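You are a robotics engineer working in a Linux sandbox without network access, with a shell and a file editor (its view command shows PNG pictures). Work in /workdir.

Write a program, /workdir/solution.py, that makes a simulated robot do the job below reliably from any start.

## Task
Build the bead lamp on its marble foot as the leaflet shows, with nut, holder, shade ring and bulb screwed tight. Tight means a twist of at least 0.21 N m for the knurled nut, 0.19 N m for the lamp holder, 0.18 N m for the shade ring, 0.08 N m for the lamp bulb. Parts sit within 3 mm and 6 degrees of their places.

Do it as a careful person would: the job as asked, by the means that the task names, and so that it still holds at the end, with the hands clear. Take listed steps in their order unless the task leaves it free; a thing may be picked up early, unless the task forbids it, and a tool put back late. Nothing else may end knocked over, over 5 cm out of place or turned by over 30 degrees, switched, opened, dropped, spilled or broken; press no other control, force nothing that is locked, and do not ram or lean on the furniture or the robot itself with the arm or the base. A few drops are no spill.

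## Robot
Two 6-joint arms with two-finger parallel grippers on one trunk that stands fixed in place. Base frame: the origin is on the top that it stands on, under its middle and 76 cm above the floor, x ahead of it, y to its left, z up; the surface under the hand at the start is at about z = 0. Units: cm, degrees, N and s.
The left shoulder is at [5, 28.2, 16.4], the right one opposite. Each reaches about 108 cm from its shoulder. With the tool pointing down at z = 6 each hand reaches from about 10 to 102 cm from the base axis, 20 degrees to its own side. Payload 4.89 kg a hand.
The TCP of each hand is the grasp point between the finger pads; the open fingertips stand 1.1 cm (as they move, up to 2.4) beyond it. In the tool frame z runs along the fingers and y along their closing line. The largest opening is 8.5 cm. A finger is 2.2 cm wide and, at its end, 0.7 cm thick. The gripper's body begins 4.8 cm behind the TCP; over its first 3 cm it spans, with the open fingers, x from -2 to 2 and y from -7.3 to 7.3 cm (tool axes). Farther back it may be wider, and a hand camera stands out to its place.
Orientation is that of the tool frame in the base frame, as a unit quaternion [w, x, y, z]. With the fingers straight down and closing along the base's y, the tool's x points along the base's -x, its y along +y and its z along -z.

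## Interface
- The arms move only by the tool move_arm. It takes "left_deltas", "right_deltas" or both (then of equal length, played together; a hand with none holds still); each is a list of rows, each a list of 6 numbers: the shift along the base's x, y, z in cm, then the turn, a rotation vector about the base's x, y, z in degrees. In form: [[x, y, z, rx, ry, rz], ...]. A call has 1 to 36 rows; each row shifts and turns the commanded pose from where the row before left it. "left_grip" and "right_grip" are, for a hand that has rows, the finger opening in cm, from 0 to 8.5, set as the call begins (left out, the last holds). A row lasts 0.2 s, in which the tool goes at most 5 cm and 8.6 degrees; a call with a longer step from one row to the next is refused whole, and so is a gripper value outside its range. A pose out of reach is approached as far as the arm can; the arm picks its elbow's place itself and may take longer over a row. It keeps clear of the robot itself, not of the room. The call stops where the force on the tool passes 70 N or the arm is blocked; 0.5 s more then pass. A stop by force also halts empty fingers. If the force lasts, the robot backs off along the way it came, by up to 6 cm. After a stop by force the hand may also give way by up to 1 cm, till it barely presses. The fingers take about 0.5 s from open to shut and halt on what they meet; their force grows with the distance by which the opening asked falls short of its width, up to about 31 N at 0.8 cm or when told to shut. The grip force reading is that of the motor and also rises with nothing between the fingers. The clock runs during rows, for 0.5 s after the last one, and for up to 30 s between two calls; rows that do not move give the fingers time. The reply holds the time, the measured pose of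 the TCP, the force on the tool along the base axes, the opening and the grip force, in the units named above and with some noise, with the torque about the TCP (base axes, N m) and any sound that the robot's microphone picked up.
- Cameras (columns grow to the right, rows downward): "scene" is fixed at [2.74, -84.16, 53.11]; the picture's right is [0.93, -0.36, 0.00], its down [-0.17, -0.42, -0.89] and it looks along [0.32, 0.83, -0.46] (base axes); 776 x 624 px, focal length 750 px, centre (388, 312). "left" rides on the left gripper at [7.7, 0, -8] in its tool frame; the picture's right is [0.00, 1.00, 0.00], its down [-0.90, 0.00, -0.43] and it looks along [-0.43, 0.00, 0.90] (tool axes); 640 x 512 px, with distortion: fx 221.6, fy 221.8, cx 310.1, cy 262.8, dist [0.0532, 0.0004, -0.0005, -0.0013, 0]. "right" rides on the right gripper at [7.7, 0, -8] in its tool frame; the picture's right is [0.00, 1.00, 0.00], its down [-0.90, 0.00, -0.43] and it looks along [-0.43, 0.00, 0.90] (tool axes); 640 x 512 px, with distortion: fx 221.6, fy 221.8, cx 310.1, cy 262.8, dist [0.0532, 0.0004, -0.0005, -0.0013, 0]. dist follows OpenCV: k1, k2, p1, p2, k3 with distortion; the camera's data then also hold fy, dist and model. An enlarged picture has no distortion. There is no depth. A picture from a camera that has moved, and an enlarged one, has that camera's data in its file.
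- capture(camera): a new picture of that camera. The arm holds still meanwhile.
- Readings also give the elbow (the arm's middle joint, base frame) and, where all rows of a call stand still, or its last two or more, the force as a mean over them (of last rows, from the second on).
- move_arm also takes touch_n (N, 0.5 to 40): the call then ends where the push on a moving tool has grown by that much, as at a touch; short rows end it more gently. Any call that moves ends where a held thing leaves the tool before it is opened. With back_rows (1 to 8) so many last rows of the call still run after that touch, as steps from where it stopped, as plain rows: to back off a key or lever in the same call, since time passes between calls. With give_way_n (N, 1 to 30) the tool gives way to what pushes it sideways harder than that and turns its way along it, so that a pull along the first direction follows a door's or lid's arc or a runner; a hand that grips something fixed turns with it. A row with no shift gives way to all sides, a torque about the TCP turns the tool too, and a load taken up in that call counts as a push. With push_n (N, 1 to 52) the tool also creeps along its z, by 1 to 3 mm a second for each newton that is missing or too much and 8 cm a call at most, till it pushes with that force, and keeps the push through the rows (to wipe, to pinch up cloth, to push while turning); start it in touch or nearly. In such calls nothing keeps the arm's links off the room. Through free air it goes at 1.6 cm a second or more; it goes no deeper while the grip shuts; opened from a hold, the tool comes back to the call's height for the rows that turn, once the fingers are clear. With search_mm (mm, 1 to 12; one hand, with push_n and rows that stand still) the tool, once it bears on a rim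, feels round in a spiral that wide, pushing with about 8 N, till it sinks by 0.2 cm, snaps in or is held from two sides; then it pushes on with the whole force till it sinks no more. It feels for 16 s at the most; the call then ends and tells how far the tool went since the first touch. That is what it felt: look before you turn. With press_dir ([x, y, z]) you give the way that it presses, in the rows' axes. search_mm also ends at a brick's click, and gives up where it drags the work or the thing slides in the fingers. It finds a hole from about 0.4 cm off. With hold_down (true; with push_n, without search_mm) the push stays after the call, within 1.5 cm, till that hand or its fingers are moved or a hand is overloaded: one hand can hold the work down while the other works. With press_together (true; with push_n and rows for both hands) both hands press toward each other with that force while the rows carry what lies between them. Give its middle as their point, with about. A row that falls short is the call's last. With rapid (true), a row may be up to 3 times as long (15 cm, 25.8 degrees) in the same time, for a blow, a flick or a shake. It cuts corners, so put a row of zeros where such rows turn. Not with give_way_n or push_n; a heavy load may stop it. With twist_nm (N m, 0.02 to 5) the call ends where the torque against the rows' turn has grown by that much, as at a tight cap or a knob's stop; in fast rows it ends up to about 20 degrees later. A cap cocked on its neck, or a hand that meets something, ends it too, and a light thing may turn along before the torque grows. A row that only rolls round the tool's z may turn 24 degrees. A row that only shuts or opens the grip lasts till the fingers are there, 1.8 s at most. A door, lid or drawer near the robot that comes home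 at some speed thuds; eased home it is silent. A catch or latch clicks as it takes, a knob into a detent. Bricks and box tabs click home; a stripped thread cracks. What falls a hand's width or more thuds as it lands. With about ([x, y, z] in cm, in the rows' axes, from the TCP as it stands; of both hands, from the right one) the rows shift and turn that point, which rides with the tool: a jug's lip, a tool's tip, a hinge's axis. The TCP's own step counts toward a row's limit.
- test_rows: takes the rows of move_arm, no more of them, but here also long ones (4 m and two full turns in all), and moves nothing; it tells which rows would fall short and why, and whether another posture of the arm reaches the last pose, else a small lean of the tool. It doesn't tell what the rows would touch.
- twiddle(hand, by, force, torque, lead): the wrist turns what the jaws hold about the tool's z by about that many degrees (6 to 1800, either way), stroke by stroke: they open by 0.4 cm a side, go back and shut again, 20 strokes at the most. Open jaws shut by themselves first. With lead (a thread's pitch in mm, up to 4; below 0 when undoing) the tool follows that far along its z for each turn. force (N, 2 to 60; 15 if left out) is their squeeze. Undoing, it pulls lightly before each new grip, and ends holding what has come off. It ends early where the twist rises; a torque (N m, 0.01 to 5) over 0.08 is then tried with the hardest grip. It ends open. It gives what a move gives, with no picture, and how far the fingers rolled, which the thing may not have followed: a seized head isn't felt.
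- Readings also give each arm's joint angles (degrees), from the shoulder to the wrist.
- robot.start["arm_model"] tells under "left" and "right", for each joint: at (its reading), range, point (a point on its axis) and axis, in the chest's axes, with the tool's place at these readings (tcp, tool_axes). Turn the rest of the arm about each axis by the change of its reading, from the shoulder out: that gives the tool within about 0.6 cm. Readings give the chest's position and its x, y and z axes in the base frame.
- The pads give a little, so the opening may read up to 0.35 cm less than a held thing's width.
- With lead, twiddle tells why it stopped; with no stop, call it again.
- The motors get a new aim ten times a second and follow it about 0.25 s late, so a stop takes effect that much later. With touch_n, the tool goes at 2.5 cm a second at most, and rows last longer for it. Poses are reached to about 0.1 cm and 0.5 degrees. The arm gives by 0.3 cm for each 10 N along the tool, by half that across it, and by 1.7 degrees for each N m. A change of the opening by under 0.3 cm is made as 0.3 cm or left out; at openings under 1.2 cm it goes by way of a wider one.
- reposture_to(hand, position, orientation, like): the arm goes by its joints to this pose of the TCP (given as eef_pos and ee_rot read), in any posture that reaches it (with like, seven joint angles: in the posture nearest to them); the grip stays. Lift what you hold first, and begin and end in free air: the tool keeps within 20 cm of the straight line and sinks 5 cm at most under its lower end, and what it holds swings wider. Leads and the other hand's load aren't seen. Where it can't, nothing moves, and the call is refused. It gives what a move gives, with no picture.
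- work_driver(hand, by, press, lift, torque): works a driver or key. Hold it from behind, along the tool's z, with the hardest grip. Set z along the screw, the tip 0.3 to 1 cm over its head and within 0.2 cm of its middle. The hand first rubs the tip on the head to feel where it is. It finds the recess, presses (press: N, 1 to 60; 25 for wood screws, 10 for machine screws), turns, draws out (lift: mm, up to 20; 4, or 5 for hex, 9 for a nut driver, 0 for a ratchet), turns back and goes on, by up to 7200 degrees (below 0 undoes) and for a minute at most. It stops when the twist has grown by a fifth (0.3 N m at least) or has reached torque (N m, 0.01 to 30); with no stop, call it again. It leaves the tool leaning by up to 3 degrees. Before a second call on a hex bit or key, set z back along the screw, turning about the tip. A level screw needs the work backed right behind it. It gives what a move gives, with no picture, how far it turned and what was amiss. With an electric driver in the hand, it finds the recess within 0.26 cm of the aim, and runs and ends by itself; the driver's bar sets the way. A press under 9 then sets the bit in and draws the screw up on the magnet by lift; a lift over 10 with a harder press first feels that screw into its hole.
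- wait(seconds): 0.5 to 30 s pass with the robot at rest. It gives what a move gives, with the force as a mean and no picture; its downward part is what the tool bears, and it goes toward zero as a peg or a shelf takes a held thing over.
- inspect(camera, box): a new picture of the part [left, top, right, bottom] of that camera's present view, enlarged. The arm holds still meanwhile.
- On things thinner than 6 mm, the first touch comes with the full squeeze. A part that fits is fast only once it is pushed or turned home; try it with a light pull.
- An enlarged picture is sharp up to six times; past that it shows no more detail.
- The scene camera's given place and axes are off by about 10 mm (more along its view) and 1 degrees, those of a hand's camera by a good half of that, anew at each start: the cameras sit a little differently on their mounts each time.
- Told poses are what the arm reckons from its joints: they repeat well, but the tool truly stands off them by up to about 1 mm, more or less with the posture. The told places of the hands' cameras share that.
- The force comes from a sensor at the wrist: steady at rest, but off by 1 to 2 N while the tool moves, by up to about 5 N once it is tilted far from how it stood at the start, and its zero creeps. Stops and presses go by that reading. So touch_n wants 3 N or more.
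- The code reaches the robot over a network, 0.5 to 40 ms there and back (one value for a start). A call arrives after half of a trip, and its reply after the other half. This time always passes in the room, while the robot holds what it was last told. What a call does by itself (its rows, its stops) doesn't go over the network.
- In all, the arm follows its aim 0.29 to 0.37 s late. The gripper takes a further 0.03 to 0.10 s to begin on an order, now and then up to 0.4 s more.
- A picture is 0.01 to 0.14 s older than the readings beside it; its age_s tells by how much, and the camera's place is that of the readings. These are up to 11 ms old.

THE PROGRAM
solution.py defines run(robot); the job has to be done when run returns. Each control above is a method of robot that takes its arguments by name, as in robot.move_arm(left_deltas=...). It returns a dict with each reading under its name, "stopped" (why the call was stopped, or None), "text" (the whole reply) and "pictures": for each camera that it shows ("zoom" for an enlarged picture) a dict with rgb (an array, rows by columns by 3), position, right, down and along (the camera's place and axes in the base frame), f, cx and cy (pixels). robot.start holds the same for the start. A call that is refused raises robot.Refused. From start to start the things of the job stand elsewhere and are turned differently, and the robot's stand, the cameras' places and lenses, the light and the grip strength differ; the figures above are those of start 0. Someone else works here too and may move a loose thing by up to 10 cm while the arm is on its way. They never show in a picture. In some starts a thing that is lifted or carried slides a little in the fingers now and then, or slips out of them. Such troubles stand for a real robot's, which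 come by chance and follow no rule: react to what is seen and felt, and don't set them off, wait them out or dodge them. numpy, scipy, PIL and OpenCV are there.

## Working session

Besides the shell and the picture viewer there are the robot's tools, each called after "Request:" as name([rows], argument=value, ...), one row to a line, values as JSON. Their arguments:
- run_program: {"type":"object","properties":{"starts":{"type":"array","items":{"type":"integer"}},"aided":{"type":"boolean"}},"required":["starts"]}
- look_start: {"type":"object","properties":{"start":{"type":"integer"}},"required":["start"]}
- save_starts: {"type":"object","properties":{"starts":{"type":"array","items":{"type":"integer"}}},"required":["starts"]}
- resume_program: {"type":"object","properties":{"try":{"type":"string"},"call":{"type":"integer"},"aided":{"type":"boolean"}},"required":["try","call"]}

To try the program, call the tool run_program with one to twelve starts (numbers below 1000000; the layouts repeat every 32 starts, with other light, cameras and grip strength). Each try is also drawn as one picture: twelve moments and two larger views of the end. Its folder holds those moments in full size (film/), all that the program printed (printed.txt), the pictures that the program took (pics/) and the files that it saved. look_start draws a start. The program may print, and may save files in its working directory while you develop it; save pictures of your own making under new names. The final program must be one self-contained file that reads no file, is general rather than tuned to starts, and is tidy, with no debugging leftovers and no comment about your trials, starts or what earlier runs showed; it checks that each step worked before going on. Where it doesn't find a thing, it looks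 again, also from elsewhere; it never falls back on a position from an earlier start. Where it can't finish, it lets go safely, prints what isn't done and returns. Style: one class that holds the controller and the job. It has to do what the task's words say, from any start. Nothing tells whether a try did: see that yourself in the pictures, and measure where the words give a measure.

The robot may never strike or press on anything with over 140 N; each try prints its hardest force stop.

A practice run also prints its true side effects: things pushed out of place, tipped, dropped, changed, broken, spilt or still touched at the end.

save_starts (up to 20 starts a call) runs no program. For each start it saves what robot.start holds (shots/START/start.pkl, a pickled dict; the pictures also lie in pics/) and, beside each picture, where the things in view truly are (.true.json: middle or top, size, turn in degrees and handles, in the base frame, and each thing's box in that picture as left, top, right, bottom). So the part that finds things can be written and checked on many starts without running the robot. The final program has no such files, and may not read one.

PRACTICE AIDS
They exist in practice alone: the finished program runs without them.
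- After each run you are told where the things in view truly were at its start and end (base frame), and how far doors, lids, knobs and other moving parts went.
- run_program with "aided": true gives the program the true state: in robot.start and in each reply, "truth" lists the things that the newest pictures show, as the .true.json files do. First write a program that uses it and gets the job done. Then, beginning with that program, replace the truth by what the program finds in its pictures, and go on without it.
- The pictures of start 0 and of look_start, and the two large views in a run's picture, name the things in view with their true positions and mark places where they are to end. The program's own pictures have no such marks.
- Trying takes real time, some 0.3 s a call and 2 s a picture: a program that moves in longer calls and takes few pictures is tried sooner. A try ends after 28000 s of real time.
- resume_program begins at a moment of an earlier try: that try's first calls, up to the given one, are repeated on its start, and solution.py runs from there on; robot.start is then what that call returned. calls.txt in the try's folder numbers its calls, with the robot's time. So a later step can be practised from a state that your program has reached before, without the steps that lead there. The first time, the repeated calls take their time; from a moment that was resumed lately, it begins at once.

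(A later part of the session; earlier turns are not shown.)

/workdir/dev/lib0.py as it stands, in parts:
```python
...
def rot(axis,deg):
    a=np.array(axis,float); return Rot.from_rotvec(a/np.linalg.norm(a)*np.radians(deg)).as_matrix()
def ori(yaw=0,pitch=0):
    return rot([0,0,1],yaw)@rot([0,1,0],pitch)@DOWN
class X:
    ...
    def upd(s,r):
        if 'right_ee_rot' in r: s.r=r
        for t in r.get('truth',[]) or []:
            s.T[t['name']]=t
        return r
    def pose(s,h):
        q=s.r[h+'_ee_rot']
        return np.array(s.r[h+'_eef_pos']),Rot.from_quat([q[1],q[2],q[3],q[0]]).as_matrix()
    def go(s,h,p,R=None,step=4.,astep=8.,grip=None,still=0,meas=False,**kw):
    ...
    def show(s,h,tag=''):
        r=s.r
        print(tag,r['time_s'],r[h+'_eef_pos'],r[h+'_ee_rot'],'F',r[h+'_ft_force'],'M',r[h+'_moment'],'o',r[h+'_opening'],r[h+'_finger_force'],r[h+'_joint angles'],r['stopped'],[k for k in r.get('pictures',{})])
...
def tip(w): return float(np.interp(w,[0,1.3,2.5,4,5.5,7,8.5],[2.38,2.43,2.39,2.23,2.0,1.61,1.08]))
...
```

```bash
cd /workdir; d=$(ls -d runs/* | tail -1); cat $d/printed.txt | cut -c1-260; tail -1 $d/calls.txt;  python3 -c "
from PIL import Image
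import glob
f=sorted(glob.glob('$d/pics/*zoom*.png'))
W=Image.new('RGB',(400*4,320*2))
for i,x in enumerate(f[:8]): W.paste(Image.open(x).resize((400,320)),(400*(i%4),320*(i//4)))
W.save('/tmp/a.png')"
```

```text
grip lamp collar t7.6 p[36.64, -9.81, 3.15] F[0.5, -0.3, 0.6] M[0.02, 0.05, 0.05] o4.2/38.0 j6 28.9 | right joints allow a turn about the tool's z of: [140.0, -200.0]
over t10.6 p[32.22, 0.18, 16.42] F[0.2, -0.3, -1.4] M[0.05, 0.03, 0.04] o4.2/38.5 j6 42.5 | right joints allow a turn about the tool's z of: [130.0, -210.0]
down t15.3 p[32.22, 0.18, 8.62] F[-0.1, 0.0, -1.5] M[-0.04, 0.0, 0.03] o4.2/38.5 j6 42.5 | right joints allow a turn about the tool's z of: [130.0, -210.0]
let go t16.9 p[32.22, 0.18, 8.62] F[0.0, -0.1, -0.4] M[-0.02, 0.0, 0.03] o5.19/0.0 j6 42.5 | right joints allow a turn about the tool's z of: [130.0, -210.0]
grip oak bead t24.4 p[22.43, -18.65, 2.88] F[0.1, 0.0, 0.2] M[-0.01, -0.03, 0.03] o5.55/38.8 j6 27.0 | right joints allow a turn about the tool's z of: [140.0, -200.0]
over t28.1 p[32.2, 0.18, 16.15] F[-0.5, -0.5, -0.8] M[0.05, -0.08, 0.02] o5.55/38.6 j6 42.6 | right joints allow a turn about the tool's z of: [130.0, -210.0]
down t32.5 p[32.2, 0.21, 8.59] F[0.6, -0.8, -0.4] M[0.12, 0.09, 0.03] o5.55/38.3 j6 42.6 | right joints allow a turn about the tool's z of: [130.0, -210.0]
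let go t34.2 p[32.21, 0.21, 8.58] F[0.5, -0.6, -0.1] M[0.09, 0.07, 0.03] o6.6/0.1 j6 42.6 | right joints allow a turn about the tool's z of: [130.0, -210.0]
grip lamp spacer t42.7 p[22.58, 14.81, 3.23] F[0.8, 0.1, 0.2] M[-0.03, 0.12, 0.02] o2.28/39.2 j6 -29.4 | right joints allow a turn about the tool's z of: [200.0, -140.0]
over t47.6 p[32.19, 0.15, 16.58] F[0.4, -0.6, -0.6] M[0.06, 0.08, 0.03] o2.28/39.3 j6 42.4 | right joints allow a turn about the tool's z of: [130.0, -210.0]
down t51.1 p[32.23, 0.2, 11.27] F[0.5, -0.1, -0.9] M[-0.02, 0.0, 0.02] o2.28/39.0 j6 42.4 | right joints allow a turn about the tool's z of: [130.0, -210.0] stopped in row 15 (right hand): the force on the tool changed by as much as was asked; the commanded po
let go t52.8 p[32.23, 0.2, 11.27] F[-0.1, 0.1, -0.7] M[-0.05, 0.01, 0.02] o3.39/0.1 j6 42.4 | right joints allow a turn about the tool's z of: [130.0, -210.0]
grip teal bead t61.3 p[22.22, 8.53, 3.16] F[0.7, -0.1, 0.5] M[0.0, 0.08, 0.03] o4.35/38.8 j6 -32.3 | right joints allow a turn about the tool's z of: [200.0, -140.0]
over t66.1 p[32.17, 0.12, 16.46] F[-0.1, -0.5, -0.1] M[0.07, 0.01, 0.02] o4.35/39.1 j6 42.7 | right joints allow a turn about the tool's z of: [130.0, -210.0]
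down t69.8 p[32.17, 0.2, 11.28] F[-0.1, -0.3, -0.2] M[0.05, -0.04, 0.02] o4.35/38.4 j6 42.7 | right joints allow a turn about the tool's z of: [130.0, -210.0] stopped in row 16 (right hand): the force on the tool changed by as much as was asked; the commanded 
let go t71.5 p[32.17, 0.2, 11.28] F[0.0, -0.4, -0.1] M[0.06, 0.0, 0.02] o5.4/0.0 j6 42.7 | right joints allow a turn about the tool's z of: [130.0, -210.0]
grip lamp spacer t80.0 p[21.88, 2.06, 3.39] F[0.5, -0.4, 0.2] M[0.09, 0.1, 0.05] o2.31/38.8 j6 -36.5 | right joints allow a turn about the tool's z of: [210.0, -130.0]
over t84.8 p[32.24, 0.14, 16.62] F[0.1, 0.3, -0.5] M[-0.07, 0.01, 0.03] o2.31/38.9 j6 42.4 | right joints allow a turn about the tool's z of: [130.0, -210.0]
down t88.3 p[32.21, 0.19, 11.19] F[0.9, 0.1, 0.5] M[-0.02, 0.15, 0.02] o2.31/38.5 j6 42.4 | right joints allow a turn about the tool's z of: [130.0, -210.0]
let go t89.9 p[32.21, 0.19, 11.19] F[1.2, 0.0, 0.1] M[0.0, 0.18, 0.02] o3.39/0.0 j6 42.4 | right joints allow a turn about the tool's z of: [130.0, -210.0]
grip red bead t98.5 p[24.86, 22.2, 4.34] F[-0.1, 1.0, 21.7] M[-0.17, 0.15, 0.0] o0.0/29.1 j6 -12.1 | right joints allow a turn about the tool's z of: [180.0, -160.0]
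over t102.3 p[32.16, 0.16, 16.56] F[0.4, 0.2, -0.2] M[-0.05, 0.07, 0.02] o0.0/29.7 j6 42.6 | right joints allow a turn about the tool's z of: [130.0, -210.0]
down t103.8 p[32.15, 0.16, 15.5] F[0.2, 0.0, 1.6] M[0.02, 0.02, 0.03] o0.0/28.6 j6 42.5 | right joints allow a turn about the tool's z of: [130.0, -210.0] stopped in row 5 (right hand): the force on the tool changed by as much as was asked; the commanded pose 
let go t105.5 p[32.15, 0.16, 15.5] F[0.4, 0.2, -0.3] M[-0.05, 0.06, 0.02] o4.47/0.2 j6 42.5 | right joints allow a turn about the tool's z of: [130.0, -210.0]
grip knurled nut t114.2 p[25.36, 26.5, 4.93] F[-0.2, -7.5, 36.1] M[-0.23, 0.29, 0.06] o0.0/29.0 j6 -9.1 | right joints allow a turn about the tool's z of: [180.0, -160.0]
over t119.0 p[33.97, -6.27, 16.57] F[0.5, 0.0, 0.1] M[0.02, 0.09, 0.04] o0.0/28.2 j6 52.7 | right joints allow a turn about the tool's z of: [120.0, -220.0]
down t121.3 p[33.95, -6.24, 13.71] F[0.7, -0.3, -0.2] M[0.05, 0.1, 0.04] o0.0/28.9 j6 52.7 | right joints allow a turn about the tool's z of: [120.0, -220.0]
[{'name': 'lamp collar', 'centre': [32.3, 0.2, 2.4], 'size': [4.2, 4.2, 1.1], 'yaw': -95.0, 'tilt': 0, 'foot_top_z': [1.8, 2.9]}, {'name': 'oak bead', 'centre': [32.3, 0.2, 4.2], 'size': [5.6, 5.6, 2.6], 'yaw': -36.0, 'tilt': 0, 'foot_top_z': [2.9, 5.5]}, {'na
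                                                                                                                                                                                                                                                                    
70 121.3 s capture
```

View /tmp/a.png

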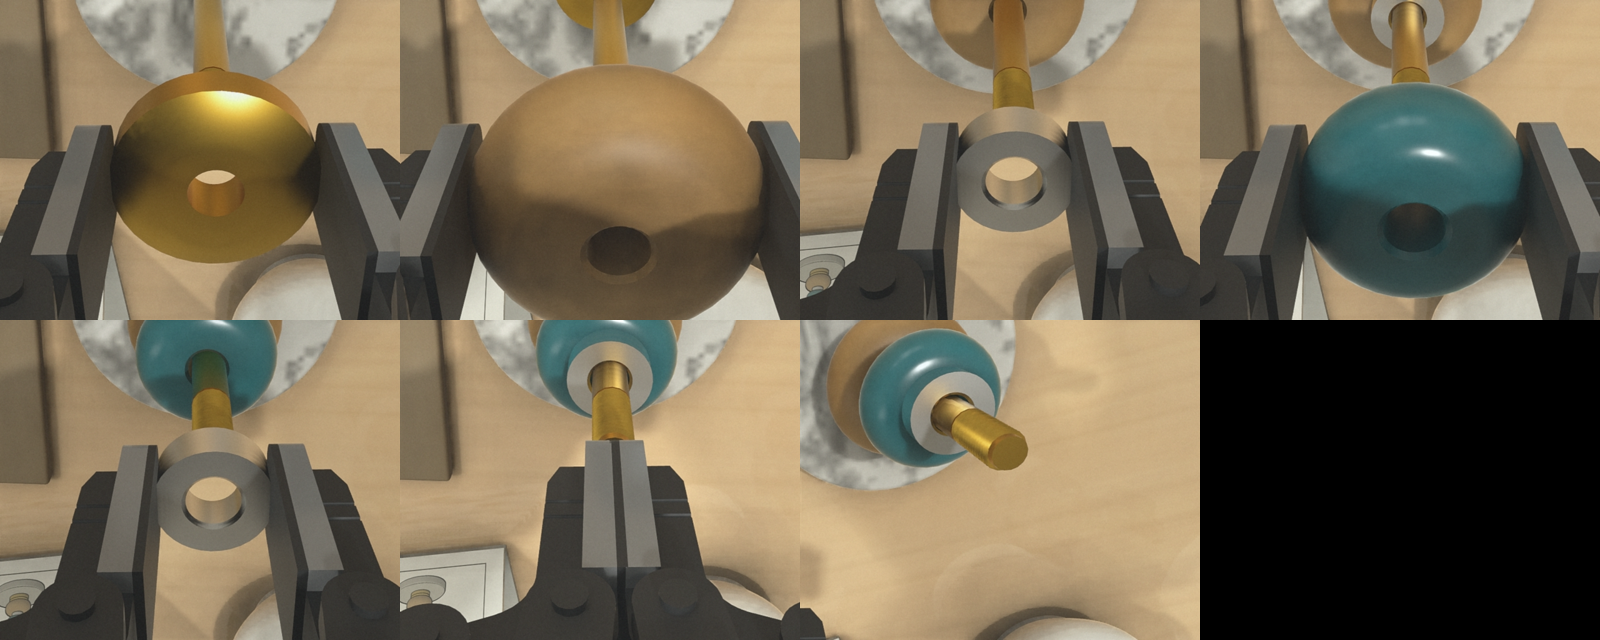

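```bash
cd /workdir/dev
cat >> lib0.py <<'E'
def trows(x,h,*poses):
    p0,R0=x.cmd[h]; rows=[]
    for p,R in poses:
        rows.append(list(map(float,np.r_[np.array(p)-p0,np.degrees(Rot.from_matrix(R@R0.T).as_rotvec())]))); p0,R0=np.array(p,float),R
    return x.robot.test_rows(**{h+'_deltas':rows})
E
cat > e4.py <<'E'
def run(robot):
    x=X(robot); h='right'
    x.go(h,[32,-5,22],ori(0))
    x.go('left',[45,30,35],ori(0))
    t=time.time()
    r=trows(x,h,([23.5,32.9,20],ori(90)),([23.5,32.9,3],ori(90))); print(r,time.time()-t)
    for yaw in (0,90,150,-90):
        print(yaw,trows(x,h,([32,25,12],ori(yaw)),([23.5,32.9,8],ori(yaw)),([23.5,32.9,3],ori(yaw)))['text'])
    for yaw in (0,90,150,-90):
        print('L',yaw,trows(x,'left',([32,25,12],ori(yaw)),([23.5,32.9,8],ori(yaw)),([23.5,32.9,3],ori(yaw)))['text'])
    print(' '*1500)
E
cat lib0.py e4.py > ../solution.py
```

```text
(no output)
```

Request:
run_program(starts=[5])

```text
start 5: the program ran to its end; ended at 5 s after 11 calls; force stops 0; side effects: none; picture: runs/009_start5/film.png
truly, at the start (base frame, cm): lamp collar middle [36.7, -9.8, 1.4], turned -93.0 degrees; oak bead middle [22.5, -18.6, 2.1], turned -33.0 degrees; lamp spacer middle [22.6, 14.8, 1.3], turned -93.0 degrees; teal bead middle [22.2, 8.6, 1.9], turned -93.0 degrees; lamp spacer middle [21.9, 2.1, 1.3], turned -93.0 degrees; red bead middle [23.2, 26.7, 1.7], turned -93.0 degrees; shade dish middle [23.0, -29.3, 1.4], turned -93.0 degrees; opal shade middle [35.2, -34.0, 4.5], turned -145.0 degrees; shade lid middle [35.9, -19.0, 2.2], turned -93.0 degrees; knurled nut middle [23.5, 32.9, 1.3], turned -93.0 degrees; lamp holder middle [22.9, 20.6, 2.4], turned -93.0 degrees; shade ring middle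 [21.6, -11.2, 1.6], turned -93.0 degrees; lamp bulb middle [29.0, -10.1, 3.6], turned -93.0 degrees; teapot lid middle [59.5, 25.7, 12.9], turned 107.0 degrees; teapot middle [59.6, 25.4, 5.9], turned 107.0 degrees; lid middle [66.6, 6.0, 10.7], turned 87.0 degrees
truly, at the end (base frame, cm): lamp collar middle [36.7, -9.8, 1.4], turned -93.0 degrees; oak bead middle [22.5, -18.6, 2.1], turned -33.0 degrees; lamp spacer middle [22.6, 14.8, 1.3], turned -93.0 degrees; teal bead middle [22.2, 8.6, 1.9], turned -93.0 degrees; lamp spacer middle [21.9, 2.1, 1.3], turned -93.0 degrees; red bead middle [23.2, 26.7, 1.7], turned -93.0 degrees; shade dish middle [23.0, -29.3, 1.4], turned -93.0 degrees; opal shade middle [35.2, -34.0, 4.5], turned -145.0 degrees; shade lid middle [35.9, -19.0, 2.2], turned -93.0 degrees; knurled nut middle [23.5, 32.9, 1.3], turned -93.0 degrees; lamp holder middle [22.9, 20.6, 2.4], turned -93.0 degrees; shade ring middle [21.6, -11.2, 1.6], turned -93.0 degrees; lamp bulb middle [29.0, -10.1, 3.6], turned -93.0 degrees; lamp foot middle [32.2, 0.2, 6.6], turned -93.0 degrees; lamp shade board middle [29.7, -20.6, 1.2], turned -93.0 degrees; sugar bowl lid middle [51.5, 5.8, 7.6], turned 87.0 degrees
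n reach
L 0 left hand would fall short: row 2, 3 (row 2: the arm would meet the robot's body; short by 2.9 cm and 0.0 degrees; no clear posture reaches the last pose from here; it does with the tool turned by [0.0, 15.0, 0.0] degrees about the base axes)
L 90 left hand would fall short: row 2, 3 (row 2: the arm would meet the robot's body; short by 1.4 cm and 0.0 degrees; no clear posture reaches the last pose from here; it does with the tool turned by [0.0, 15.0, 0.0] degrees about the base axes)
L 150 left hand would fall short: row 3 (row 3: the arm would meet the robot's body; short by 4.1 cm and 0.0 degrees; no clear posture reaches the last pose from here; it does with the tool turned by [13.0, -7.0, 0.0] degrees about the base axes)
L -90 left hand would fall short: row 2, 3 (row 2: the arm would meet the robot's body; short by 1.4 cm and 0.0 degrees; no clear posture reaches the last pose from here; it does with the tool turned by [0.0, 15.0, 0.0] degrees about the base axes)
```

```bash
cd /workdir; d=$(ls -d runs/* | tail -1); cat $d/printed.txt | cut -c1-1000 | sed 's/  */ /g'
```

```text
{'stopped': None, 'text': 'every row is in reach', 'every row is in reach': '', 'pictures': {}} 0.07439804077148438
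0 right hand would fall short: row 3 (row 3: the arm would meet the other arm; short by 5.0 cm and 0.0 degrees; no clear posture reaches the last pose from here; it does with the tool turned by [-15.0, 0.0, 0.0] degrees about the base axes)
90 every row is in reach
150 every row is in reach
-90 every row is in reach
L 0 left hand would fall short: row 2, 3 (row 2: the arm would meet the robot's body; short by 2.9 cm and 0.0 degrees; no clear posture reaches the last pose from here; it does with the tool turned by [0.0, 15.0, 0.0] degrees about the base axes)
L 90 left hand would fall short: row 2, 3 (row 2: the arm would meet the robot's body; short by 1.4 cm and 0.0 degrees; no clear posture reaches the last pose from here; it does with the tool turned by [0.0, 15.0, 0.0] degrees about the base axes)
L 150 left hand would fall short: row 3 (row 3: the arm would meet the robot's body; short by 4.1 cm and 0.0 degrees; no clear posture reaches the last pose from here; it does with the tool turned by [13.0, -7.0, 0.0] degrees about the base axes)
L -90 left hand would fall short: row 2, 3 (row 2: the arm would meet the robot's body; short by 1.4 cm and 0.0 degrees; no clear posture reaches the last pose from here; it does with the tool turned by [0.0, 15.0, 0.0] degrees about the base axes)
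 
```

```bash
cd /workdir/dev; cat >> lib0.py <<'E'
def fk(model,q):
    M=np.eye(4)
    for a,p,ax,v in zip(model['at'],model['point'],model['axis'],q):
        if not any(ax): continue
        R=rot(ax,v-a); T=np.eye(4); T[:3,:3]=R; T[:3,3]=p-R@p; M=M@T
    return M[:3,:3]@model['tcp']+M[:3,3]+[0,0,16.4], M[:3,:3]@np.array(model['tool_axes']).T
def repo(x,h,q):
    p,R=fk(x.robot.start['arm_model'][h],q); qq=Rot.from_matrix(R).as_quat()
    x.upd(x.robot.reposture_to(hand=h,position=p.tolist(),orientation=[float(qq[3]),*map(float,qq[:3])],like=q)); x.cmd[h]=x.pose(h)
    print(h,q,x.r[h+'_eef_pos'],x.r[h+'_joint angles'],x.r[h+'_elbow'],x.r['stopped'])
E
cat > e4.py <<'E'
def grid(x,h,xs,ys,sg):
    print('   ',xs)
    for y in ys:
        line=''
        for xx in xs:
            for yaw in (-120,-90,-60,-30,0,30,60,90,120,150,180):
                ok='every row' in trows(x,h,([28,sg*5,20],ori(sg*yaw/2)),([28,y-sg*8,13],ori(sg*yaw)),([xx,y,9],ori(sg*yaw)),([xx,y,2.4],ori(sg*yaw)))['text']
                line+='#' if ok else '.'
            line+=' '
        print(y,line)
def run(robot):
    x=X(robot)
    x.go('right',[35,-15,30],ori(0))
    for q in ([0,-20,0,80,60,90,0],[35,-30,0,75,45,90,35],[70,-25,0,55,30,90,70]):
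        try: repo(x,'left',q)
        except robot.Refused as e: print(e); continue
        grid(x,'right',[13,16,19,22],[18,24,30,35],1)
    repo(x,'left',[0,-20,0,80,60,90,0])
    print('own'); grid(x,'right',[17,20,23,26,30],[-14,-20,-26,-32,-38,-44],-1)
    x.go('left',[35,15,30],ori(0))
    for q in ([0,-20,0,80,60,90,0],[70,-25,0,55,30,90,70]):
        try: repo(x,'right',q)
        except robot.Refused as e: print(e); continue
        grid(x,'left',[17,20,23,26,30],[-14,-20,-26,-32,-38,-44],-1)
    print(' '*1500)
E
cat lib0.py e4.py > ../solution.py
```

```text
(no output)
```

Request:
run_program(starts=[4], aided=true)

```text
start 4: the program ran to its end; ended at 42 s after 1526 calls; force stops 0; side effects: none; picture: runs/010_start4/film.png
truly, at the start (base frame, cm): lamp collar middle [42.2, -13.9, 1.3], turned 96.0 degrees; oak bead middle [21.2, -24.0, 2.1], turned 146.0 degrees; lamp spacer middle [17.5, 10.8, 0.9], turned 169.0 degrees; teal bead middle [17.5, 3.3, 1.7], turned 119.0 degrees; lamp spacer middle [19.9, -5.3, 1.3], turned -4.0 degrees; red bead middle [26.2, 21.0, 1.3], turned -86.0 degrees; shade dish middle [24.0, -34.7, 1.4], turned -91.0 degrees; opal shade middle [34.6, -35.3, 4.5], turned 171.0 degrees; shade lid middle [36.5, -23.9, 2.2], turned -91.0 degrees; knurled nut middle [19.9, 26.7, 1.3], turned -145.0 degrees; lamp holder middle [19.8, 18.6, 2.4], turned -47.0 degrees; shade ring middle [21.8, -16.7, 1.6], turned -91.0 degrees; lamp bulb middle [29.2, -15.3, 3.6], turned -91.0 degrees; teapot lid middle [58.1, 21.8, 12.9], turned 109.0 degrees; lid middle [66.0, 2.4, 10.7], turned 89.0 degrees; sugar bowl lid middle [51.0, 1.5, 7.6], turned 89.0 degrees
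truly, at the end (base frame, cm): lamp collar middle [42.2, -13.9, 1.3], turned 96.0 degrees; oak bead middle [21.2, -24.0, 2.1], turned 146.0 degrees; lamp spacer middle [17.5, 10.8, 0.9], turned 169.0 degrees; teal bead middle [17.5, 3.3, 1.7], turned 119.0 degrees; lamp spacer middle [19.9, -5.3, 1.3], turned -4.0 degrees; red bead middle [26.2, 21.0, 1.3], turned -86.0 degrees; shade dish middle [24.0, -34.7, 1.4], turned -91.0 degrees; opal shade middle [34.6, -35.3, 4.5], turned 171.0 degrees; shade lid middle [36.5, -23.9, 2.2], turned -91.0 degrees; knurled nut middle [19.9, 26.7, 1.3], turned -145.0 degrees; lamp holder middle [19.8, 18.6, 2.4], turned -47.0 degrees; shade ring middle [21.8, -16.7, 1.6], turned -91.0 degrees; lamp bulb middle [29.2, -15.3, 3.6], turned -91.0 degrees; teapot lid middle [58.1, 21.8, 12.9], turned 109.0 degrees; sugar bowl lid middle [51.0, 1.5, 7.6], turned 89.0 degrees; lamp bead board middle [21.7, 12.3, 0.4], turned -91.0 degrees
0.1, 89.8, -0.1] [-8.59, -41.3, 56.3] None
    [17, 20, 23, 26, 30]
-14 .#.######## .########## .########## .########## ########### 
-20 ..........# .#...###### .########## .########## .########## 
-26 ........... ..#.....#.. .##..###### .########## .########## 
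-32 ........... .........## .###..##### .########## .########## 
-38 ........... .........## .##..###### .########## .########## 
-44 ........... ........... ........... .########## .########## 
right [70, -25, 0, 55, 30, 90, 70] [-2.6, -26.47, 64.72] [70.1, -24.9, 0.0, 54.9, 30.0, 90.0, 70.1] [-0.79, -58.6, 54.9] None
    [17, 20, 23, 26, 30]
-14 .########## .########## .########## .########## ########### 
-20 .########## .########## .########## .########## .########## 
-26 .########## .########## .########## .########## .########## 
-32 ....#...### .##.##.#### .########## .########## .########## 
-38 ........... .........## .###.###### .########## .########## 
-44 ........... ........... ........... .########## .##########
```

```bash
cd /workdir; d=$(ls -d runs/* | tail -1); cat $d/printed.txt | cut -c1-300 | sed 's/  */ /g'
```

```text
left [0, -20, 0, 80, 60, 90, 0] [35.37, 28.63, 51.74] [-0.1, -20.2, 0.0, 80.2, 60.3, 89.9, -0.1] [-8.71, 41.29, 56.29] None
 [13, 16, 19, 22]
18 ........... .#..#..#### .#..####### .########## 
24 ........... ........... .....#..#.. .##..###### 
30 ........... ........... ........... .###..##### 
35 ........... ........... .........## .##...##### 
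left [35, -30, 0, 75, 45, 90, 35] [11.79, 21.6, 56.73] [35.1, -30.1, 0.0, 75.1, 45.1, 90.1, 35.2] [-11.79, 53.71, 53.18] None
 [13, 16, 19, 22]
18 .########## .########## .########## .########## 
24 .##..###### .########## .########## .########## 
30 ........... .#.....#### .##.####### .########## 
35 ........... ........... ........### .##.####### 
left [70, -25, 0, 55, 30, 90, 70] [-2.64, 26.47, 64.67] [70.5, -25.0, 0.0, 55.1, 30.3, 90.2, 70.5] [-0.7, 58.69, 54.89] None
 [13, 16, 19, 22]
18 .########## .########## .########## .########## 
24 .########## .########## .########## .########## 
30 .......###. .#..#..#### .##.####### .########## 
35 ........... ........... ........### .##.####### 
left [0, -20, 0, 80, 60, 90, 0] [35.42, 28.57, 51.68] [0.0, -20.0, 0.0, 80.0, 60.0, 89.9, 0.0] [-8.51, 41.29, 56.29] None
own
 [17, 20, 23, 26, 30]
-14 #########.. #########.. #########.. #########.. #########.. 
-20 ........... #########.. #########.. #########.. #########.. 
-26 ........... ........... ........... ##########. ##########. 
-32 ........... ........... ........... ........... ##########. 
-38 ........... ........... ........... ........... ........... 
-44 ........... ........... ........... ........... ........... 
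right [0, -20, 0, 80, 60, 90, 0] [35.42, -28.55, 51.7] [-0.1, -20.1, 0.0, 80.1, 60.1, 89.8, -0.1] [-8.59, -41.3, 56.3] None
 [17, 20, 23, 26, 30]
-14 .#.######## .########## .########## .########## ########### 
-20 ..........# .#...###### .########## .########## .########## 
-26 ........... ..#.....#.. .##..###### .########## .########## 
-32 ........... .........## .###..##### .########## .########## 
-38 ........... .........## .##..###### .########## .########## 
-44 ........... ........... ........... .########## .########## 
right [70, -25, 0, 55, 30, 90, 70] [-2.6, -26.47, 64.72] [70.1, -24.9, 0.0, 54.9, 30.0, 90.0, 70.1] [-0.79, -58.6, 54.9] None
 [17, 20, 23, 26, 30]
-14 .########## .########## .########## .########## ########### 
-20 .########## .########## .########## .########## .########## 
-26 .########## .########## .########## .########## .########## 
-32 ....#...### .##.##.#### .########## .########## .########## 
-38 ........... .........## .###.###### .########## .########## 
-44 ........... ........... ........... .########## .########## 
 
```

```bash
cd /workdir/dev
cat > e3.py <<'E'
def run(robot):
    x=X(robot); h='right'
    x.go(h,[35,-25,32],ori(0))
    repo(x,'left',[50,-28,0,66,38,90,50])
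    T=robot.start['truth']
    F=np.array([32.2,.2])
    sp=[t for t in T if t['name']=='lamp spacer']
    N={t['name']:t for t in T}
    z=1.8
    for t,yaw in [(N['lamp collar'],0),(N['oak bead'],0),(sp[0],0),(N['teal bead'],0),(sp[1],0),(N['red bead'],0),(N['knurled nut'],0)]:
        c=t['centre']; w=t['size'][0]; H=t['size'][2]
        if c[1]>0: yaw=90
        tz=.8+.15+tip(w)
        x.go(h,[c[0],c[1],18],ori(yaw),grip=min(8.5,w+1.5))
        x.go(h,[c[0],c[1],tz+1]); x.go(h,[c[0],c[1],tz],still=1)
        x.go(h,[c[0],c[1],tz],grip=0,still=4)
        off=x.pose(h)[0][2]-.8
        x.go(h,[c[0],c[1],18])
        x.go(h,[*F,13.1+off+1],ori(0),still=1)
        end=max(z+off,13.1-4.4)
        if t['name']=='knurled nut': break
        for zz in np.arange(13.1+off,end,-.7):
            x.go(h,[*F,zz],step=.4); print(x.r['right_eef_pos'][2],x.r['right_ft_force'],end=' ')
        x.go(h,[*F,end],step=.4,touch_n=3); x.show(h,'down')
        x.go(h,x.cmd[h][0],grip=w+1,still=3)
        x.go(h,[*F,18])
        z+=H
    print('off',off)
    x.go(h,[*F,z+off],step=.1,touch_n=3); x.show(h,'down')
    x.upd(robot.twiddle(hand=h,by=720,force=15,lead=1.0)); x.show(h,'tw'); print(x.r['text'])
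    print([t for t in robot.capture(camera=h)['truth'] if 'nut' in t['name'] or 'foot' in t['name']])
    print(' '*1500)
E
cat lib0.py e3.py > ../solution.py
```

```text
(no output)
```

Request:
run_program(starts=[5], aided=true)

```text
start 5: the program ran to its end; ended at 216 s after 118 calls; force stops 0; side effects: none; picture: runs/011_start5/film.png
truly, at the start (base frame, cm): lamp collar middle [36.7, -9.8, 1.4], turned -93.0 degrees; oak bead middle [22.5, -18.6, 2.1], turned -33.0 degrees; lamp spacer middle [22.6, 14.8, 1.3], turned -93.0 degrees; teal bead middle [22.2, 8.6, 1.9], turned -93.0 degrees; lamp spacer middle [21.9, 2.1, 1.3], turned -93.0 degrees; red bead middle [23.2, 26.7, 1.7], turned -93.0 degrees; shade dish middle [23.0, -29.3, 1.4], turned -93.0 degrees; opal shade middle [35.2, -34.0, 4.5], turned -145.0 degrees; shade lid middle [35.9, -19.0, 2.2], turned -93.0 degrees; knurled nut middle [23.5, 32.9, 1.3], turned -93.0 degrees; lamp holder middle [22.9, 20.6, 2.4], turned -93.0 degrees; shade ring middle [21.6, -11.2, 1.6], turned -93.0 degrees; lamp bulb middle [29.0, -10.1, 3.6], turned -93.0 degrees; teapot lid middle [59.5, 25.7, 12.9], turned 107.0 degrees; teapot middle [59.6, 25.4, 5.9], turned 107.0 degrees; lid middle [66.6, 6.0, 10.7], turned 87.0 degrees
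truly, at the end (base frame, cm): lamp collar middle [32.2, 0.1, 2.4], turned -96.0 degrees; oak bead middle [32.2, 0.1, 4.2], turned -38.0 degrees; lamp spacer middle [32.2, 0.1, 5.9], turned 179.0 degrees; teal bead middle [32.2, 0.1, 7.5], turned 174.0 degrees; lamp spacer middle [32.2, 0.1, 9.0], turned 178.0 degrees; red bead middle [32.2, 0.1, 10.3], turned 176.0 degrees; shade dish middle [23.0, -29.3, 1.4], turned -93.0 degrees; opal shade middle [35.2, -34.0, 4.5], turned -145.0 degrees; shade lid middle [35.9, -19.0, 2.2], turned -93.0 degrees; knurled nut middle [32.2, 0.1, 12.3], turned 180.0 degrees; lamp holder middle [22.9, 20.6, 2.4], turned -93.0 degrees; shade ring middle [21.6, -11.2, 1.6], turned -93.0 degrees; lamp bulb middle [29.0, -10.1, 3.6], turned -93.0 degrees; lamp foot middle [32.2, 0.1, 6.6], turned -94.0 degrees; sugar bowl lid middle [51.5, 5.8, 7.6], turned 87.0 degrees; sugar bowl middle [51.5, 5.8, 3.3], turned 87.0 degrees
5, 60.59]
left_ee_rot: [0.001, 0.002, 1.0, 0.002]
left_ft_force: [0.4, 0.0, 0.1]
left_mean force: [0.34, 0.15, -0.07]
left_moment: [0.0, 0.06, 0.0]
left_opening: 8.52
left_finger_force: 0.1
left_joint angles: [50.3, -27.8, 0.0, 66.0, 38.1, 90.2, 50.1]
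left_elbow: [-7.18, 56.82, 54.0]
right_eef_pos: [32.23, 0.1, 14.26]
right_ee_rot: [0.003, -0.001, 1.0, -0.009]
right_ft_force: [0.7, 0.1, 0.0]
right_mean force: [0.75, 0.29, 0.17]
right_moment: [0.01, 0.1, 0.01]
right_opening: 4.17
right_finger_force: 0.0
right_joint angles: [42.9, 6.0, 0.0, 114.9, 120.5, 91.0, 42.8]
right_elbow: [8.8, -38.5, 58.7]
chest position: [-0.0, -0.0, 16.4]
chest axes: [[1.0, 0.0, 0.0], [0.0, 1.0, 0.0], [0.0, 0.0, 1.0]]
fingers rolled: 720.0
strokes: 6
[{'name': 'knurled nut', 'centre': [32.2, 0.1, 12.3], 'size': [2.9, 2.8, 1.0], 'yaw': 180.0, 'tilt': 0, 'foot_top_z': [11.8, 12.8]}, {'name': 'lamp foot', 'centre': [32.2, 0.1, 6.6], 'size': [11.0, 11.0, 13.1], 'yaw': -94.0, 'tilt': 0, 'foot_top_z': [0.0, 13.1]}]
```

```bash
cd /workdir; d=$(ls -d runs/* | tail -1); grep -v '^left\|^chest\|^right_' $d/printed.txt | cut -c1-600 | sed 's/  */ /g'; tail -4 $d/calls.txt
```

```text
15.52 [1.0, -0.4, -1.0] 14.8 [0.4, 0.4, -1.2] 14.12 [0.2, -0.7, -0.7] 13.42 [0.9, -0.1, -1.7] 12.7 [-0.2, 0.8, -0.9] 12.04 [0.4, 0.0, -0.8] 11.33 [0.7, 0.1, -0.7] 10.6 [0.2, -0.1, -0.7] 9.92 [1.0, 0.1, -1.3] 9.21 [0.0, -0.3, -0.7] down t25.2 p[32.16, 0.16, 8.7] F[0.0, -0.2, -1.2] M[0.02, 0.03, 0.03] o4.2/38.5 j6 42.5 | right joints allow a turn about the tool's z of: [130.0, -210.0]
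15.29 [0.1, 0.0, -0.1] 14.59 [0.6, -0.2, -0.5] 13.85 [0.5, 0.0, -0.4] 13.19 [0.5, -0.9, 0.1] 12.51 [-0.4, 0.9, -0.1] 11.79 [0.4, -0.5, -0.3] 11.09 [0.4, -0.3, -0.4] 10.41 [0.6, 0.1, -0.3] 9.67 [0.9, 0.1, -0.5] 8.98 [0.9, -0.1, -0.1] down t48.8 p[32.2, 0.16, 8.74] F[0.6, -0.2, -0.3] M[0.03, 0.1, 0.02] o5.55/38.9 j6 42.5 | right joints allow a turn about the tool's z of: [130.0, -210.0]
15.72 [0.1, -0.3, -0.1] 15.11 [1.9, 2.0, 0.6] 14.31 [0.1, 0.2, 0.1] 13.72 [2.1, 0.3, 0.7] 13.01 [2.6, 2.2, 1.8] 12.3 [2.6, 1.3, 2.0] 11.59 [3.3, 0.0, 2.4] 10.85 [1.5, 1.0, 0.6] 10.11 [0.7, 0.1, 0.5] 9.46 [3.4, 1.5, 0.8] down t75.2 p[32.25, 0.17, 9.13] F[0.4, 0.1, -1.0] M[-0.01, 0.04, 0.0] o2.28/38.6 j6 42.5 | right joints allow a turn about the tool's z of: [130.0, -210.0] stopped in row 2 (right hand): the force on the tool changed by as much as was asked; the commanded pose now lies on the row's line, as far along as the tool got
15.48 [1.2, 0.3, -0.4] 14.78 [1.2, 0.3, 0.4] 14.17 [1.8, 0.1, 0.5] 13.52 [3.4, 1.6, 2.2] 12.74 [4.4, 1.5, 2.4] 12.13 [4.8, 1.8, 2.6] 11.44 [5.2, 0.9, 3.4] 10.72 [4.3, 0.6, 2.7] 9.89 [1.0, 0.6, 0.2] 9.24 [0.3, -0.4, -0.4] down t101.5 p[32.19, 0.23, 9.08] F[1.3, 0.1, -0.6] M[-0.04, 0.09, 0.03] o4.35/39.0 j6 42.5 | right joints allow a turn about the tool's z of: [130.0, -210.0] stopped in row 2 (right hand): the force on the tool changed by as much as was asked; the commanded pose now lies on the row's line, as far along as the tool got
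15.67 [0.5, -0.8, 0.4] 14.93 [0.2, -0.7, 0.0] 14.32 [0.9, 0.2, 0.4] 13.57 [0.6, 0.3, 0.3] 12.92 [1.6, 0.0, 0.4] 12.17 [0.3, -0.6, -0.6] 11.5 [2.4, 0.3, 1.1] down t124.7 p[32.18, 0.17, 11.29] F[1.2, 0.2, -1.1] M[-0.02, 0.08, 0.04] o2.28/39.0 j6 42.2 | right joints allow a turn about the tool's z of: [130.0, -210.0] stopped in row 1 (right hand): the force on the tool changed by as much as was asked; the commanded pose now lies on the row's line, as far along as the tool got
15.67 [0.6, -0.3, -0.2] 14.9 [0.1, 0.3, -0.3] 14.26 [0.5, 0.2, 0.0] 13.54 [0.5, -0.1, 0.1] 12.89 [0.1, -0.4, 0.3] 12.11 [0.7, 0.4, 0.2] down t146.6 p[32.15, 0.18, 12.01] F[0.4, 0.3, -0.2] M[-0.05, 0.05, 0.03] o3.48/39.0 j6 42.7 | right joints allow a turn about the tool's z of: [130.0, -210.0]
off 2.5700000000000003
down t166.0 p[32.12, 0.15, 14.64] F[0.8, -1.7, -0.2] M[0.02, 0.17, 0.0] o2.76/38.6 j6 42.9 | right joints allow a turn about the tool's z of: [130.0, -210.0] stopped in row 22 (right hand): the force on the tool changed by as much as was asked; the commanded pose now lies on the row's line, as far along as the tool got
tw t216.2 p[32.23, 0.1, 14.26] F[0.7, 0.1, 0.0] M[0.01, 0.1, 0.01] o4.17/0.0 j6 42.8 | fingers rolled: 720.0 strokes: 6
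time_s: 216.2
fingers rolled: 720.0
strokes: 6
[{'name': 'knurled nut', 'centre': [32.2, 0.1, 12.3], 'size': [2.9, 2.8, 1.0], 'yaw': 180.0, 'tilt': 0, 'foot_top_z': [11.8, 12.8]}, {'name': 'lamp foot', 'centre': [32.2, 0.1, 6.6], 'size': [11.0, 11.0, 13.1], 'yaw': -94.0, 'tilt': 0, 'foot_top_z': [0.0, 13.1]}]
 
115 161.0 s move_arm
116 166.0 s move_arm
117 216.2 s twiddle
118 216.2 s capture
```

```bash
cd /workdir/dev; cat >> lib0.py <<'E'
def tr(x,*names):
    T=x.robot.capture(camera='right')['truth']
    print('   TRUTH',[(t['name'],t['centre'],t['yaw'],t['tilt']) for t in T if any(n in t['name'] for n in names)])
def spin(x,h,deg,n,dz=0,still=0,**kw):
    x.upd(x.robot.move_arm(**{h+'_deltas':[[0,0,dz/n,0,0,-deg/n]]*n+[[0]*6]*still},**kw)); x.cmd[h]=x.pose(h)
E
cat > e5.py <<'E'
def run(robot):
    x=X(robot); h='right'
    t=time.time()
    p=x.pose(h)[0]
    x.go(h,p,ori(0),meas=True)
    spin(x,h,-190,9); x.show(h,'back')
    for k in range(7):
        spin(x,h,0,2,right_grip=0)
        spin(x,h,300,25,dz=-.15*300/360,twist_nm=.05); x.show(h,f'turn {k}'); print(time.time()-t)
        tr(x,'nut','foot')
        if x.r['stopped']: break
        spin(x,h,0,2,right_grip=3.8)
        spin(x,h,-300,13)
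    x.upd(robot.wait(seconds=.5)); x.show(h,'wait')
    for k in range(4):
        spin(x,h,0,3,push_n=25); x.show(h,'push')
        spin(x,h,8,4,push_n=25,still=2,twist_nm=.4); x.show(h,'tight')
        tr(x,'nut','foot')
    print(' '*1500)
E
cat lib0.py e5.py > ../solution.py
```

```text
(no output)
```

Request:
resume_program(try="runs/011_start5", call=117, aided=true)

```text
start 5: the program ran to its end; ended at 266 s after 28 calls; force stops 0; side effects: lamp red is still touched; lamp nut is still touched; picture: runs/012_start5/film.png
truly, at the start (base frame, cm): lamp collar middle [36.7, -9.8, 1.4], turned -93.0 degrees; oak bead middle [22.5, -18.6, 2.1], turned -33.0 degrees; lamp spacer middle [22.6, 14.8, 1.3], turned -93.0 degrees; teal bead middle [22.2, 8.6, 1.9], turned -93.0 degrees; lamp spacer middle [21.9, 2.1, 1.3], turned -93.0 degrees; red bead middle [23.2, 26.7, 1.7], turned -93.0 degrees; shade dish middle [23.0, -29.3, 1.4], turned -93.0 degrees; opal shade middle [35.2, -34.0, 4.5], turned -145.0 degrees; shade lid middle [35.9, -19.0, 2.2], turned -93.0 degrees; knurled nut middle [23.5, 32.9, 1.3], turned -93.0 degrees; lamp holder middle [22.9, 20.6, 2.4], turned -93.0 degrees; shade ring middle [21.6, -11.2, 1.6], turned -93.0 degrees; lamp bulb middle [29.0, -10.1, 3.6], turned -93.0 degrees; teapot lid middle [59.5, 25.7, 12.9], turned 107.0 degrees; teapot middle [59.6, 25.4, 5.9], turned 107.0 degrees; lid middle [66.6, 6.0, 10.7], turned 87.0 degrees
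truly, at the end (base frame, cm): lamp collar middle [32.5, 0.0, 2.4], turned -106.0 degrees; oak bead middle [32.4, 0.1, 4.2], turned -48.0 degrees; lamp spacer middle [32.4, 0.1, 5.9], turned 168.0 degrees; teal bead middle [32.5, 0.1, 7.5], turned 163.0 degrees; lamp spacer middle [32.5, 0.1, 9.0], turned 166.0 degrees; red bead middle [32.5, 0.1, 10.3], turned 155.0 degrees; shade dish middle [23.0, -29.3, 1.4], turned -93.0 degrees; opal shade middle [35.2, -34.0, 4.5], turned -145.0 degrees; shade lid middle [35.9, -19.0, 2.2], turned -93.0 degrees; knurled nut middle [32.5, 0.1, 12.0], turned -145.0 degrees; lamp holder middle [22.9, 20.6, 2.4], turned -93.0 degrees; shade ring middle [21.6, -11.2, 1.6], turned -93.0 degrees; lamp bulb middle [29.0, -10.1, 3.6], turned -93.0 degrees; lamp foot middle [32.5, 0.1, 6.6], turned -103.0 degrees; sugar bowl lid middle [51.5, 5.8, 7.6], turned 87.0 degrees; sugar bowl middle [51.5, 5.8, 3.3], turned 87.0 degrees
 allow a turn about the tool's z of: [250.0, -90.0]
   TRUTH [('knurled nut', [32.5, 0.1, 12.0], -129.0, 0), ('lamp foot', [32.5, 0.1, 6.6], -103.0, 0)]
push t260.7 p[32.37, 0.22, 13.41] F[-0.1, -5.6, 24.6] M[-0.2, 0.1, 0.04] o2.76/39.3 j6 -80.0 | right joints allow a turn about the tool's z of: [250.0, -90.0]
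tight t262.6 p[32.42, 0.24, 13.38] F[0.6, -2.9, 23.9] M[-0.15, 0.08, 0.03] o2.76/38.1 j6 -71.7 | right joints allow a turn about the tool's z of: [240.0, -100.0]
   TRUTH [('knurled nut', [32.5, 0.1, 12.0], -137.0, 0), ('lamp foot', [32.5, 0.1, 6.6], -103.0, 0)]
push t263.8 p[32.42, 0.24, 13.38] F[0.4, -3.0, 24.3] M[-0.13, 0.11, 0.03] o2.76/38.7 j6 -71.7 | right joints allow a turn about the tool's z of: [240.0, -100.0]
tight t265.6 p[32.44, 0.25, 13.37] F[0.9, -3.0, 24.0] M[-0.11, 0.27, 0.06] o2.76/38.7 j6 -63.7 | right joints allow a turn about the tool's z of: [230.0, -110.0]
   TRUTH [('knurled nut', [32.5, 0.1, 12.0], -145.0, 0), ('lamp foot', [32.5, 0.1, 6.6], -103.0, 0)]
```

```bash
cd /workdir; cat > p.sh <<'E'
d=$(ls -d runs/* | tail -1); echo $d; grep -v '^left_\|^chest\|^right_' $d/printed.txt | sed "s/right joints allow a turn about the tool's z of: //; s/; the commanded pose now.*//; s/  */ /g" | cut -c1-${1:-300}; tail -1 $d/calls.txt
E
sh p.sh
```

```text
runs/012_start5
back t219.4 p[32.26, 0.13, 14.3] F[0.4, 0.0, -0.4] M[0.01, 0.07, -0.01] o4.17/0.0 j6 -147.5 | [320.0, -20.0]
turn 0 t228.3 p[32.22, 0.15, 14.16] F[-0.4, -0.8, 2.6] M[-0.01, 0.13, 0.02] o2.85/38.3 j6 153.0 | [20.0, -320.0]
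29.50821328163147
 TRUTH [('knurled nut', [32.2, 0.2, 12.2], -120.0, 0), ('lamp foot', [32.2, 0.2, 6.6], -94.0, 0)]
turn 1 t243.7 p[32.36, 0.24, 13.97] F[4.9, 0.5, 3.9] M[0.04, 0.22, 0.03] o2.88/38.5 j6 153.0 | [20.0, -320.0]
66.75748610496521
 TRUTH [('knurled nut', [32.3, 0.2, 12.1], -60.0, 1), ('lamp foot', [32.4, 0.2, 6.6], -101.0, 0)]
turn 2 t252.3 p[32.33, 0.15, 13.76] F[1.3, -2.3, -0.4] M[-0.02, 0.14, -0.02] o2.76/38.7 j6 -95.7 | [270.0, -80.0] stopped in row 6 (right hand): the torque grew by the amount asked; the commanded pose is now the measured one
84.27134490013123
 TRUTH [('knurled nut', [32.5, 0.0, 12.0], -112.0, 0), ('lamp foot', [32.5, 0.0, 6.6], -103.0, 0)]
wait t253.3 p[32.33, 0.15, 13.76] F[1.4, -2.8, -0.5] M[-0.03, 0.15, 0.0] o2.76/38.8 j6 -95.8 | 
push t254.6 p[32.32, 0.15, 13.58] F[-2.5, -5.0, 20.2] M[-0.07, 0.19, 0.03] o2.76/38.5 j6 -95.8 | [270.0, -80.0]
tight t256.4 p[32.34, 0.19, 13.42] F[-2.8, -5.0, 25.0] M[-0.14, 0.29, 0.04] o2.76/38.9 j6 -87.6 | [260.0, -80.0]
 TRUTH [('knurled nut', [32.5, 0.0, 12.0], -121.0, 0), ('lamp foot', [32.5, 0.0, 6.6], -103.0, 0)]
push t257.7 p[32.35, 0.2, 13.42] F[-3.0, -4.8, 25.3] M[-0.14, 0.25, 0.02] o2.76/39.0 j6 -87.5 | [260.0, -80.0]
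tight t259.5 p[32.37, 0.22, 13.41] F[-0.3, -6.0, 24.8] M[-0.17, 0.09, 0.05] o2.76/38.5 j6 -80.0 | [250.0, -90.0]
 TRUTH [('knurled nut', [32.5, 0.1, 12.0], -129.0, 0), ('lamp foot', [32.5, 0.1, 6.6], -103.0, 0)]
push t260.7 p[32.37, 0.22, 13.41] F[-0.1, -5.6, 24.6] M[-0.2, 0.1, 0.04] o2.76/39.3 j6 -80.0 | [250.0, -90.0]
tight t262.6 p[32.42, 0.24, 13.38] F[0.6, -2.9, 23.9] M[-0.15, 0.08, 0.03] o2.76/38.1 j6 -71.7 | [240.0, -100.0]
 TRUTH [('knurled nut', [32.5, 0.1, 12.0], -137.0, 0), ('lamp foot', [32.5, 0.1, 6.6], -103.0, 0)]
push t263.8 p[32.42, 0.24, 13.38] F[0.4, -3.0, 24.3] M[-0.13, 0.11, 0.03] o2.76/38.7 j6 -71.7 | [240.0, -100.0]
tight t265.6 p[32.44, 0.25, 13.37] F[0.9, -3.0, 24.0] M[-0.11, 0.27, 0.06] o2.76/38.7 j6 -63.7 | [230.0, -110.0]
 TRUTH [('knurled nut', [32.5, 0.1, 12.0], -145.0, 0), ('lamp foot', [32.5, 0.1, 6.6], -103.0, 0)]
 
145 265.6 s capture
```

```bash
cd /workdir/dev
cat > e5.py <<'E'
def run(robot):
    x=X(robot); h='right'
    t=time.time()
    spin(x,h,0,1,right_grip=3.6)
    spin(x,h,-205,9); x.show(h,'back')
    for k in range(9):
        spin(x,h,0,1,right_grip=0); x.show(h,'grip')
        spin(x,h,330,14,dz=-.15*330/360,twist_nm=.08); x.show(h,f'turn {k} {time.time()-t:.0f}')
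        if x.r['stopped']: break
        spin(x,h,0,1,right_grip=3.6); x.show(h,'open')
        spin(x,h,-330,14);  x.show(h,'back')
    tr(x,'nut','foot')
    x.upd(robot.wait(seconds=.5)); x.show(h,'wait')
    for k in range(8):
        spin(x,h,6,2,push_n=12,still=2); x.show(h,'tight')
    tr(x,'nut','foot')
    print(' '*1500)
E
cat lib0.py e5.py > ../solution.py
```

```text
(no output)
```

Request:
resume_program(try="runs/011_start5", call=116, aided=true)

```text
start 5: the program ran to its end; ended at 240 s after 35 calls; force stops 0; side effects: lamp nut is still touched; picture: runs/013_start5/film.png
truly, at the start (base frame, cm): lamp collar middle [36.7, -9.8, 1.4], turned -93.0 degrees; oak bead middle [22.5, -18.6, 2.1], turned -33.0 degrees; lamp spacer middle [22.6, 14.8, 1.3], turned -93.0 degrees; teal bead middle [22.2, 8.6, 1.9], turned -93.0 degrees; lamp spacer middle [21.9, 2.1, 1.3], turned -93.0 degrees; red bead middle [23.2, 26.7, 1.7], turned -93.0 degrees; shade dish middle [23.0, -29.3, 1.4], turned -93.0 degrees; opal shade middle [35.2, -34.0, 4.5], turned -145.0 degrees; shade lid middle [35.9, -19.0, 2.2], turned -93.0 degrees; knurled nut middle [23.5, 32.9, 1.3], turned -93.0 degrees; lamp holder middle [22.9, 20.6, 2.4], turned -93.0 degrees; shade ring middle [21.6, -11.2, 1.6], turned -93.0 degrees; lamp bulb middle [29.0, -10.1, 3.6], turned -93.0 degrees; teapot lid middle [59.5, 25.7, 12.9], turned 107.0 degrees; teapot middle [59.6, 25.4, 5.9], turned 107.0 degrees; lid middle [66.6, 6.0, 10.7], turned 87.0 degrees
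truly, at the end (base frame, cm): lamp collar middle [30.9, 0.7, 2.6], turned 117.0 degrees; oak bead middle [31.0, 0.6, 4.4], turned 177.0 degrees; lamp spacer middle [31.1, 0.7, 6.2], turned 33.0 degrees; teal bead middle [31.1, 0.7, 7.7], turned 27.0 degrees; lamp spacer middle [31.2, 0.7, 9.2], turned 35.0 degrees; red bead middle [31.3, 0.8, 10.5], turned 43.0 degrees; shade dish middle [23.0, -29.3, 1.4], turned -93.0 degrees; opal shade middle [35.2, -34.0, 4.5], turned -145.0 degrees; shade lid middle [35.9, -19.0, 2.2], turned -93.0 degrees; knurled nut middle [31.3, 0.8, 12.3], turned -160.0 degrees; lamp holder middle [22.9, 20.6, 2.4], turned -93.0 degrees; shade ring middle [21.6, -11.2, 1.6], turned -93.0 degrees; lamp bulb middle [29.0, -10.1, 3.6], turned -93.0 degrees; lamp foot middle [31.1, 0.7, 6.8], turned 120.0 degrees; sugar bowl lid middle [51.5, 5.8, 7.6], turned 87.0 degrees; sugar bowl middle [51.5, 5.8, 3.3], turned 87.0 degrees
 o2.76/38.7 j6 -118.0 | right joints allow a turn about the tool's z of: [290.0, -50.0]
tight t234.7 p[32.2, -0.15, 14.17] F[-2.6, -7.8, 11.4] M[-0.27, 0.33, 0.1] o2.76/39.2 j6 -111.9 | right joints allow a turn about the tool's z of: [280.0, -60.0]
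tight t236.1 p[32.12, -0.13, 14.17] F[-4.5, -6.3, 11.3] M[-0.21, 0.41, 0.1] o2.76/39.0 j6 -105.7 | right joints allow a turn about the tool's z of: [280.0, -70.0]
tight t237.5 p[32.09, -0.1, 14.17] F[-4.7, -4.8, 10.4] M[-0.09, 0.47, 0.05] o2.76/38.5 j6 -99.9 | right joints allow a turn about the tool's z of: [270.0, -70.0]
tight t239.0 p[32.07, -0.05, 14.19] F[-7.3, -6.4, 13.7] M[-0.14, 0.46, 0.07] o2.79/38.7 j6 -94.0 | right joints allow a turn about the tool's z of: [260.0, -80.0]
tight t240.4 p[32.05, -0.02, 14.2] F[-7.2, -4.2, 12.2] M[0.05, 0.41, 0.09] o2.79/38.4 j6 -87.9 | right joints allow a turn about the tool's z of: [260.0, -80.0]
   TRUTH [('knurled nut', [31.3, 0.8, 12.3], -160.0, 2), ('lamp foot', [31.1, 0.7, 6.8], 120.0, 3)]
```

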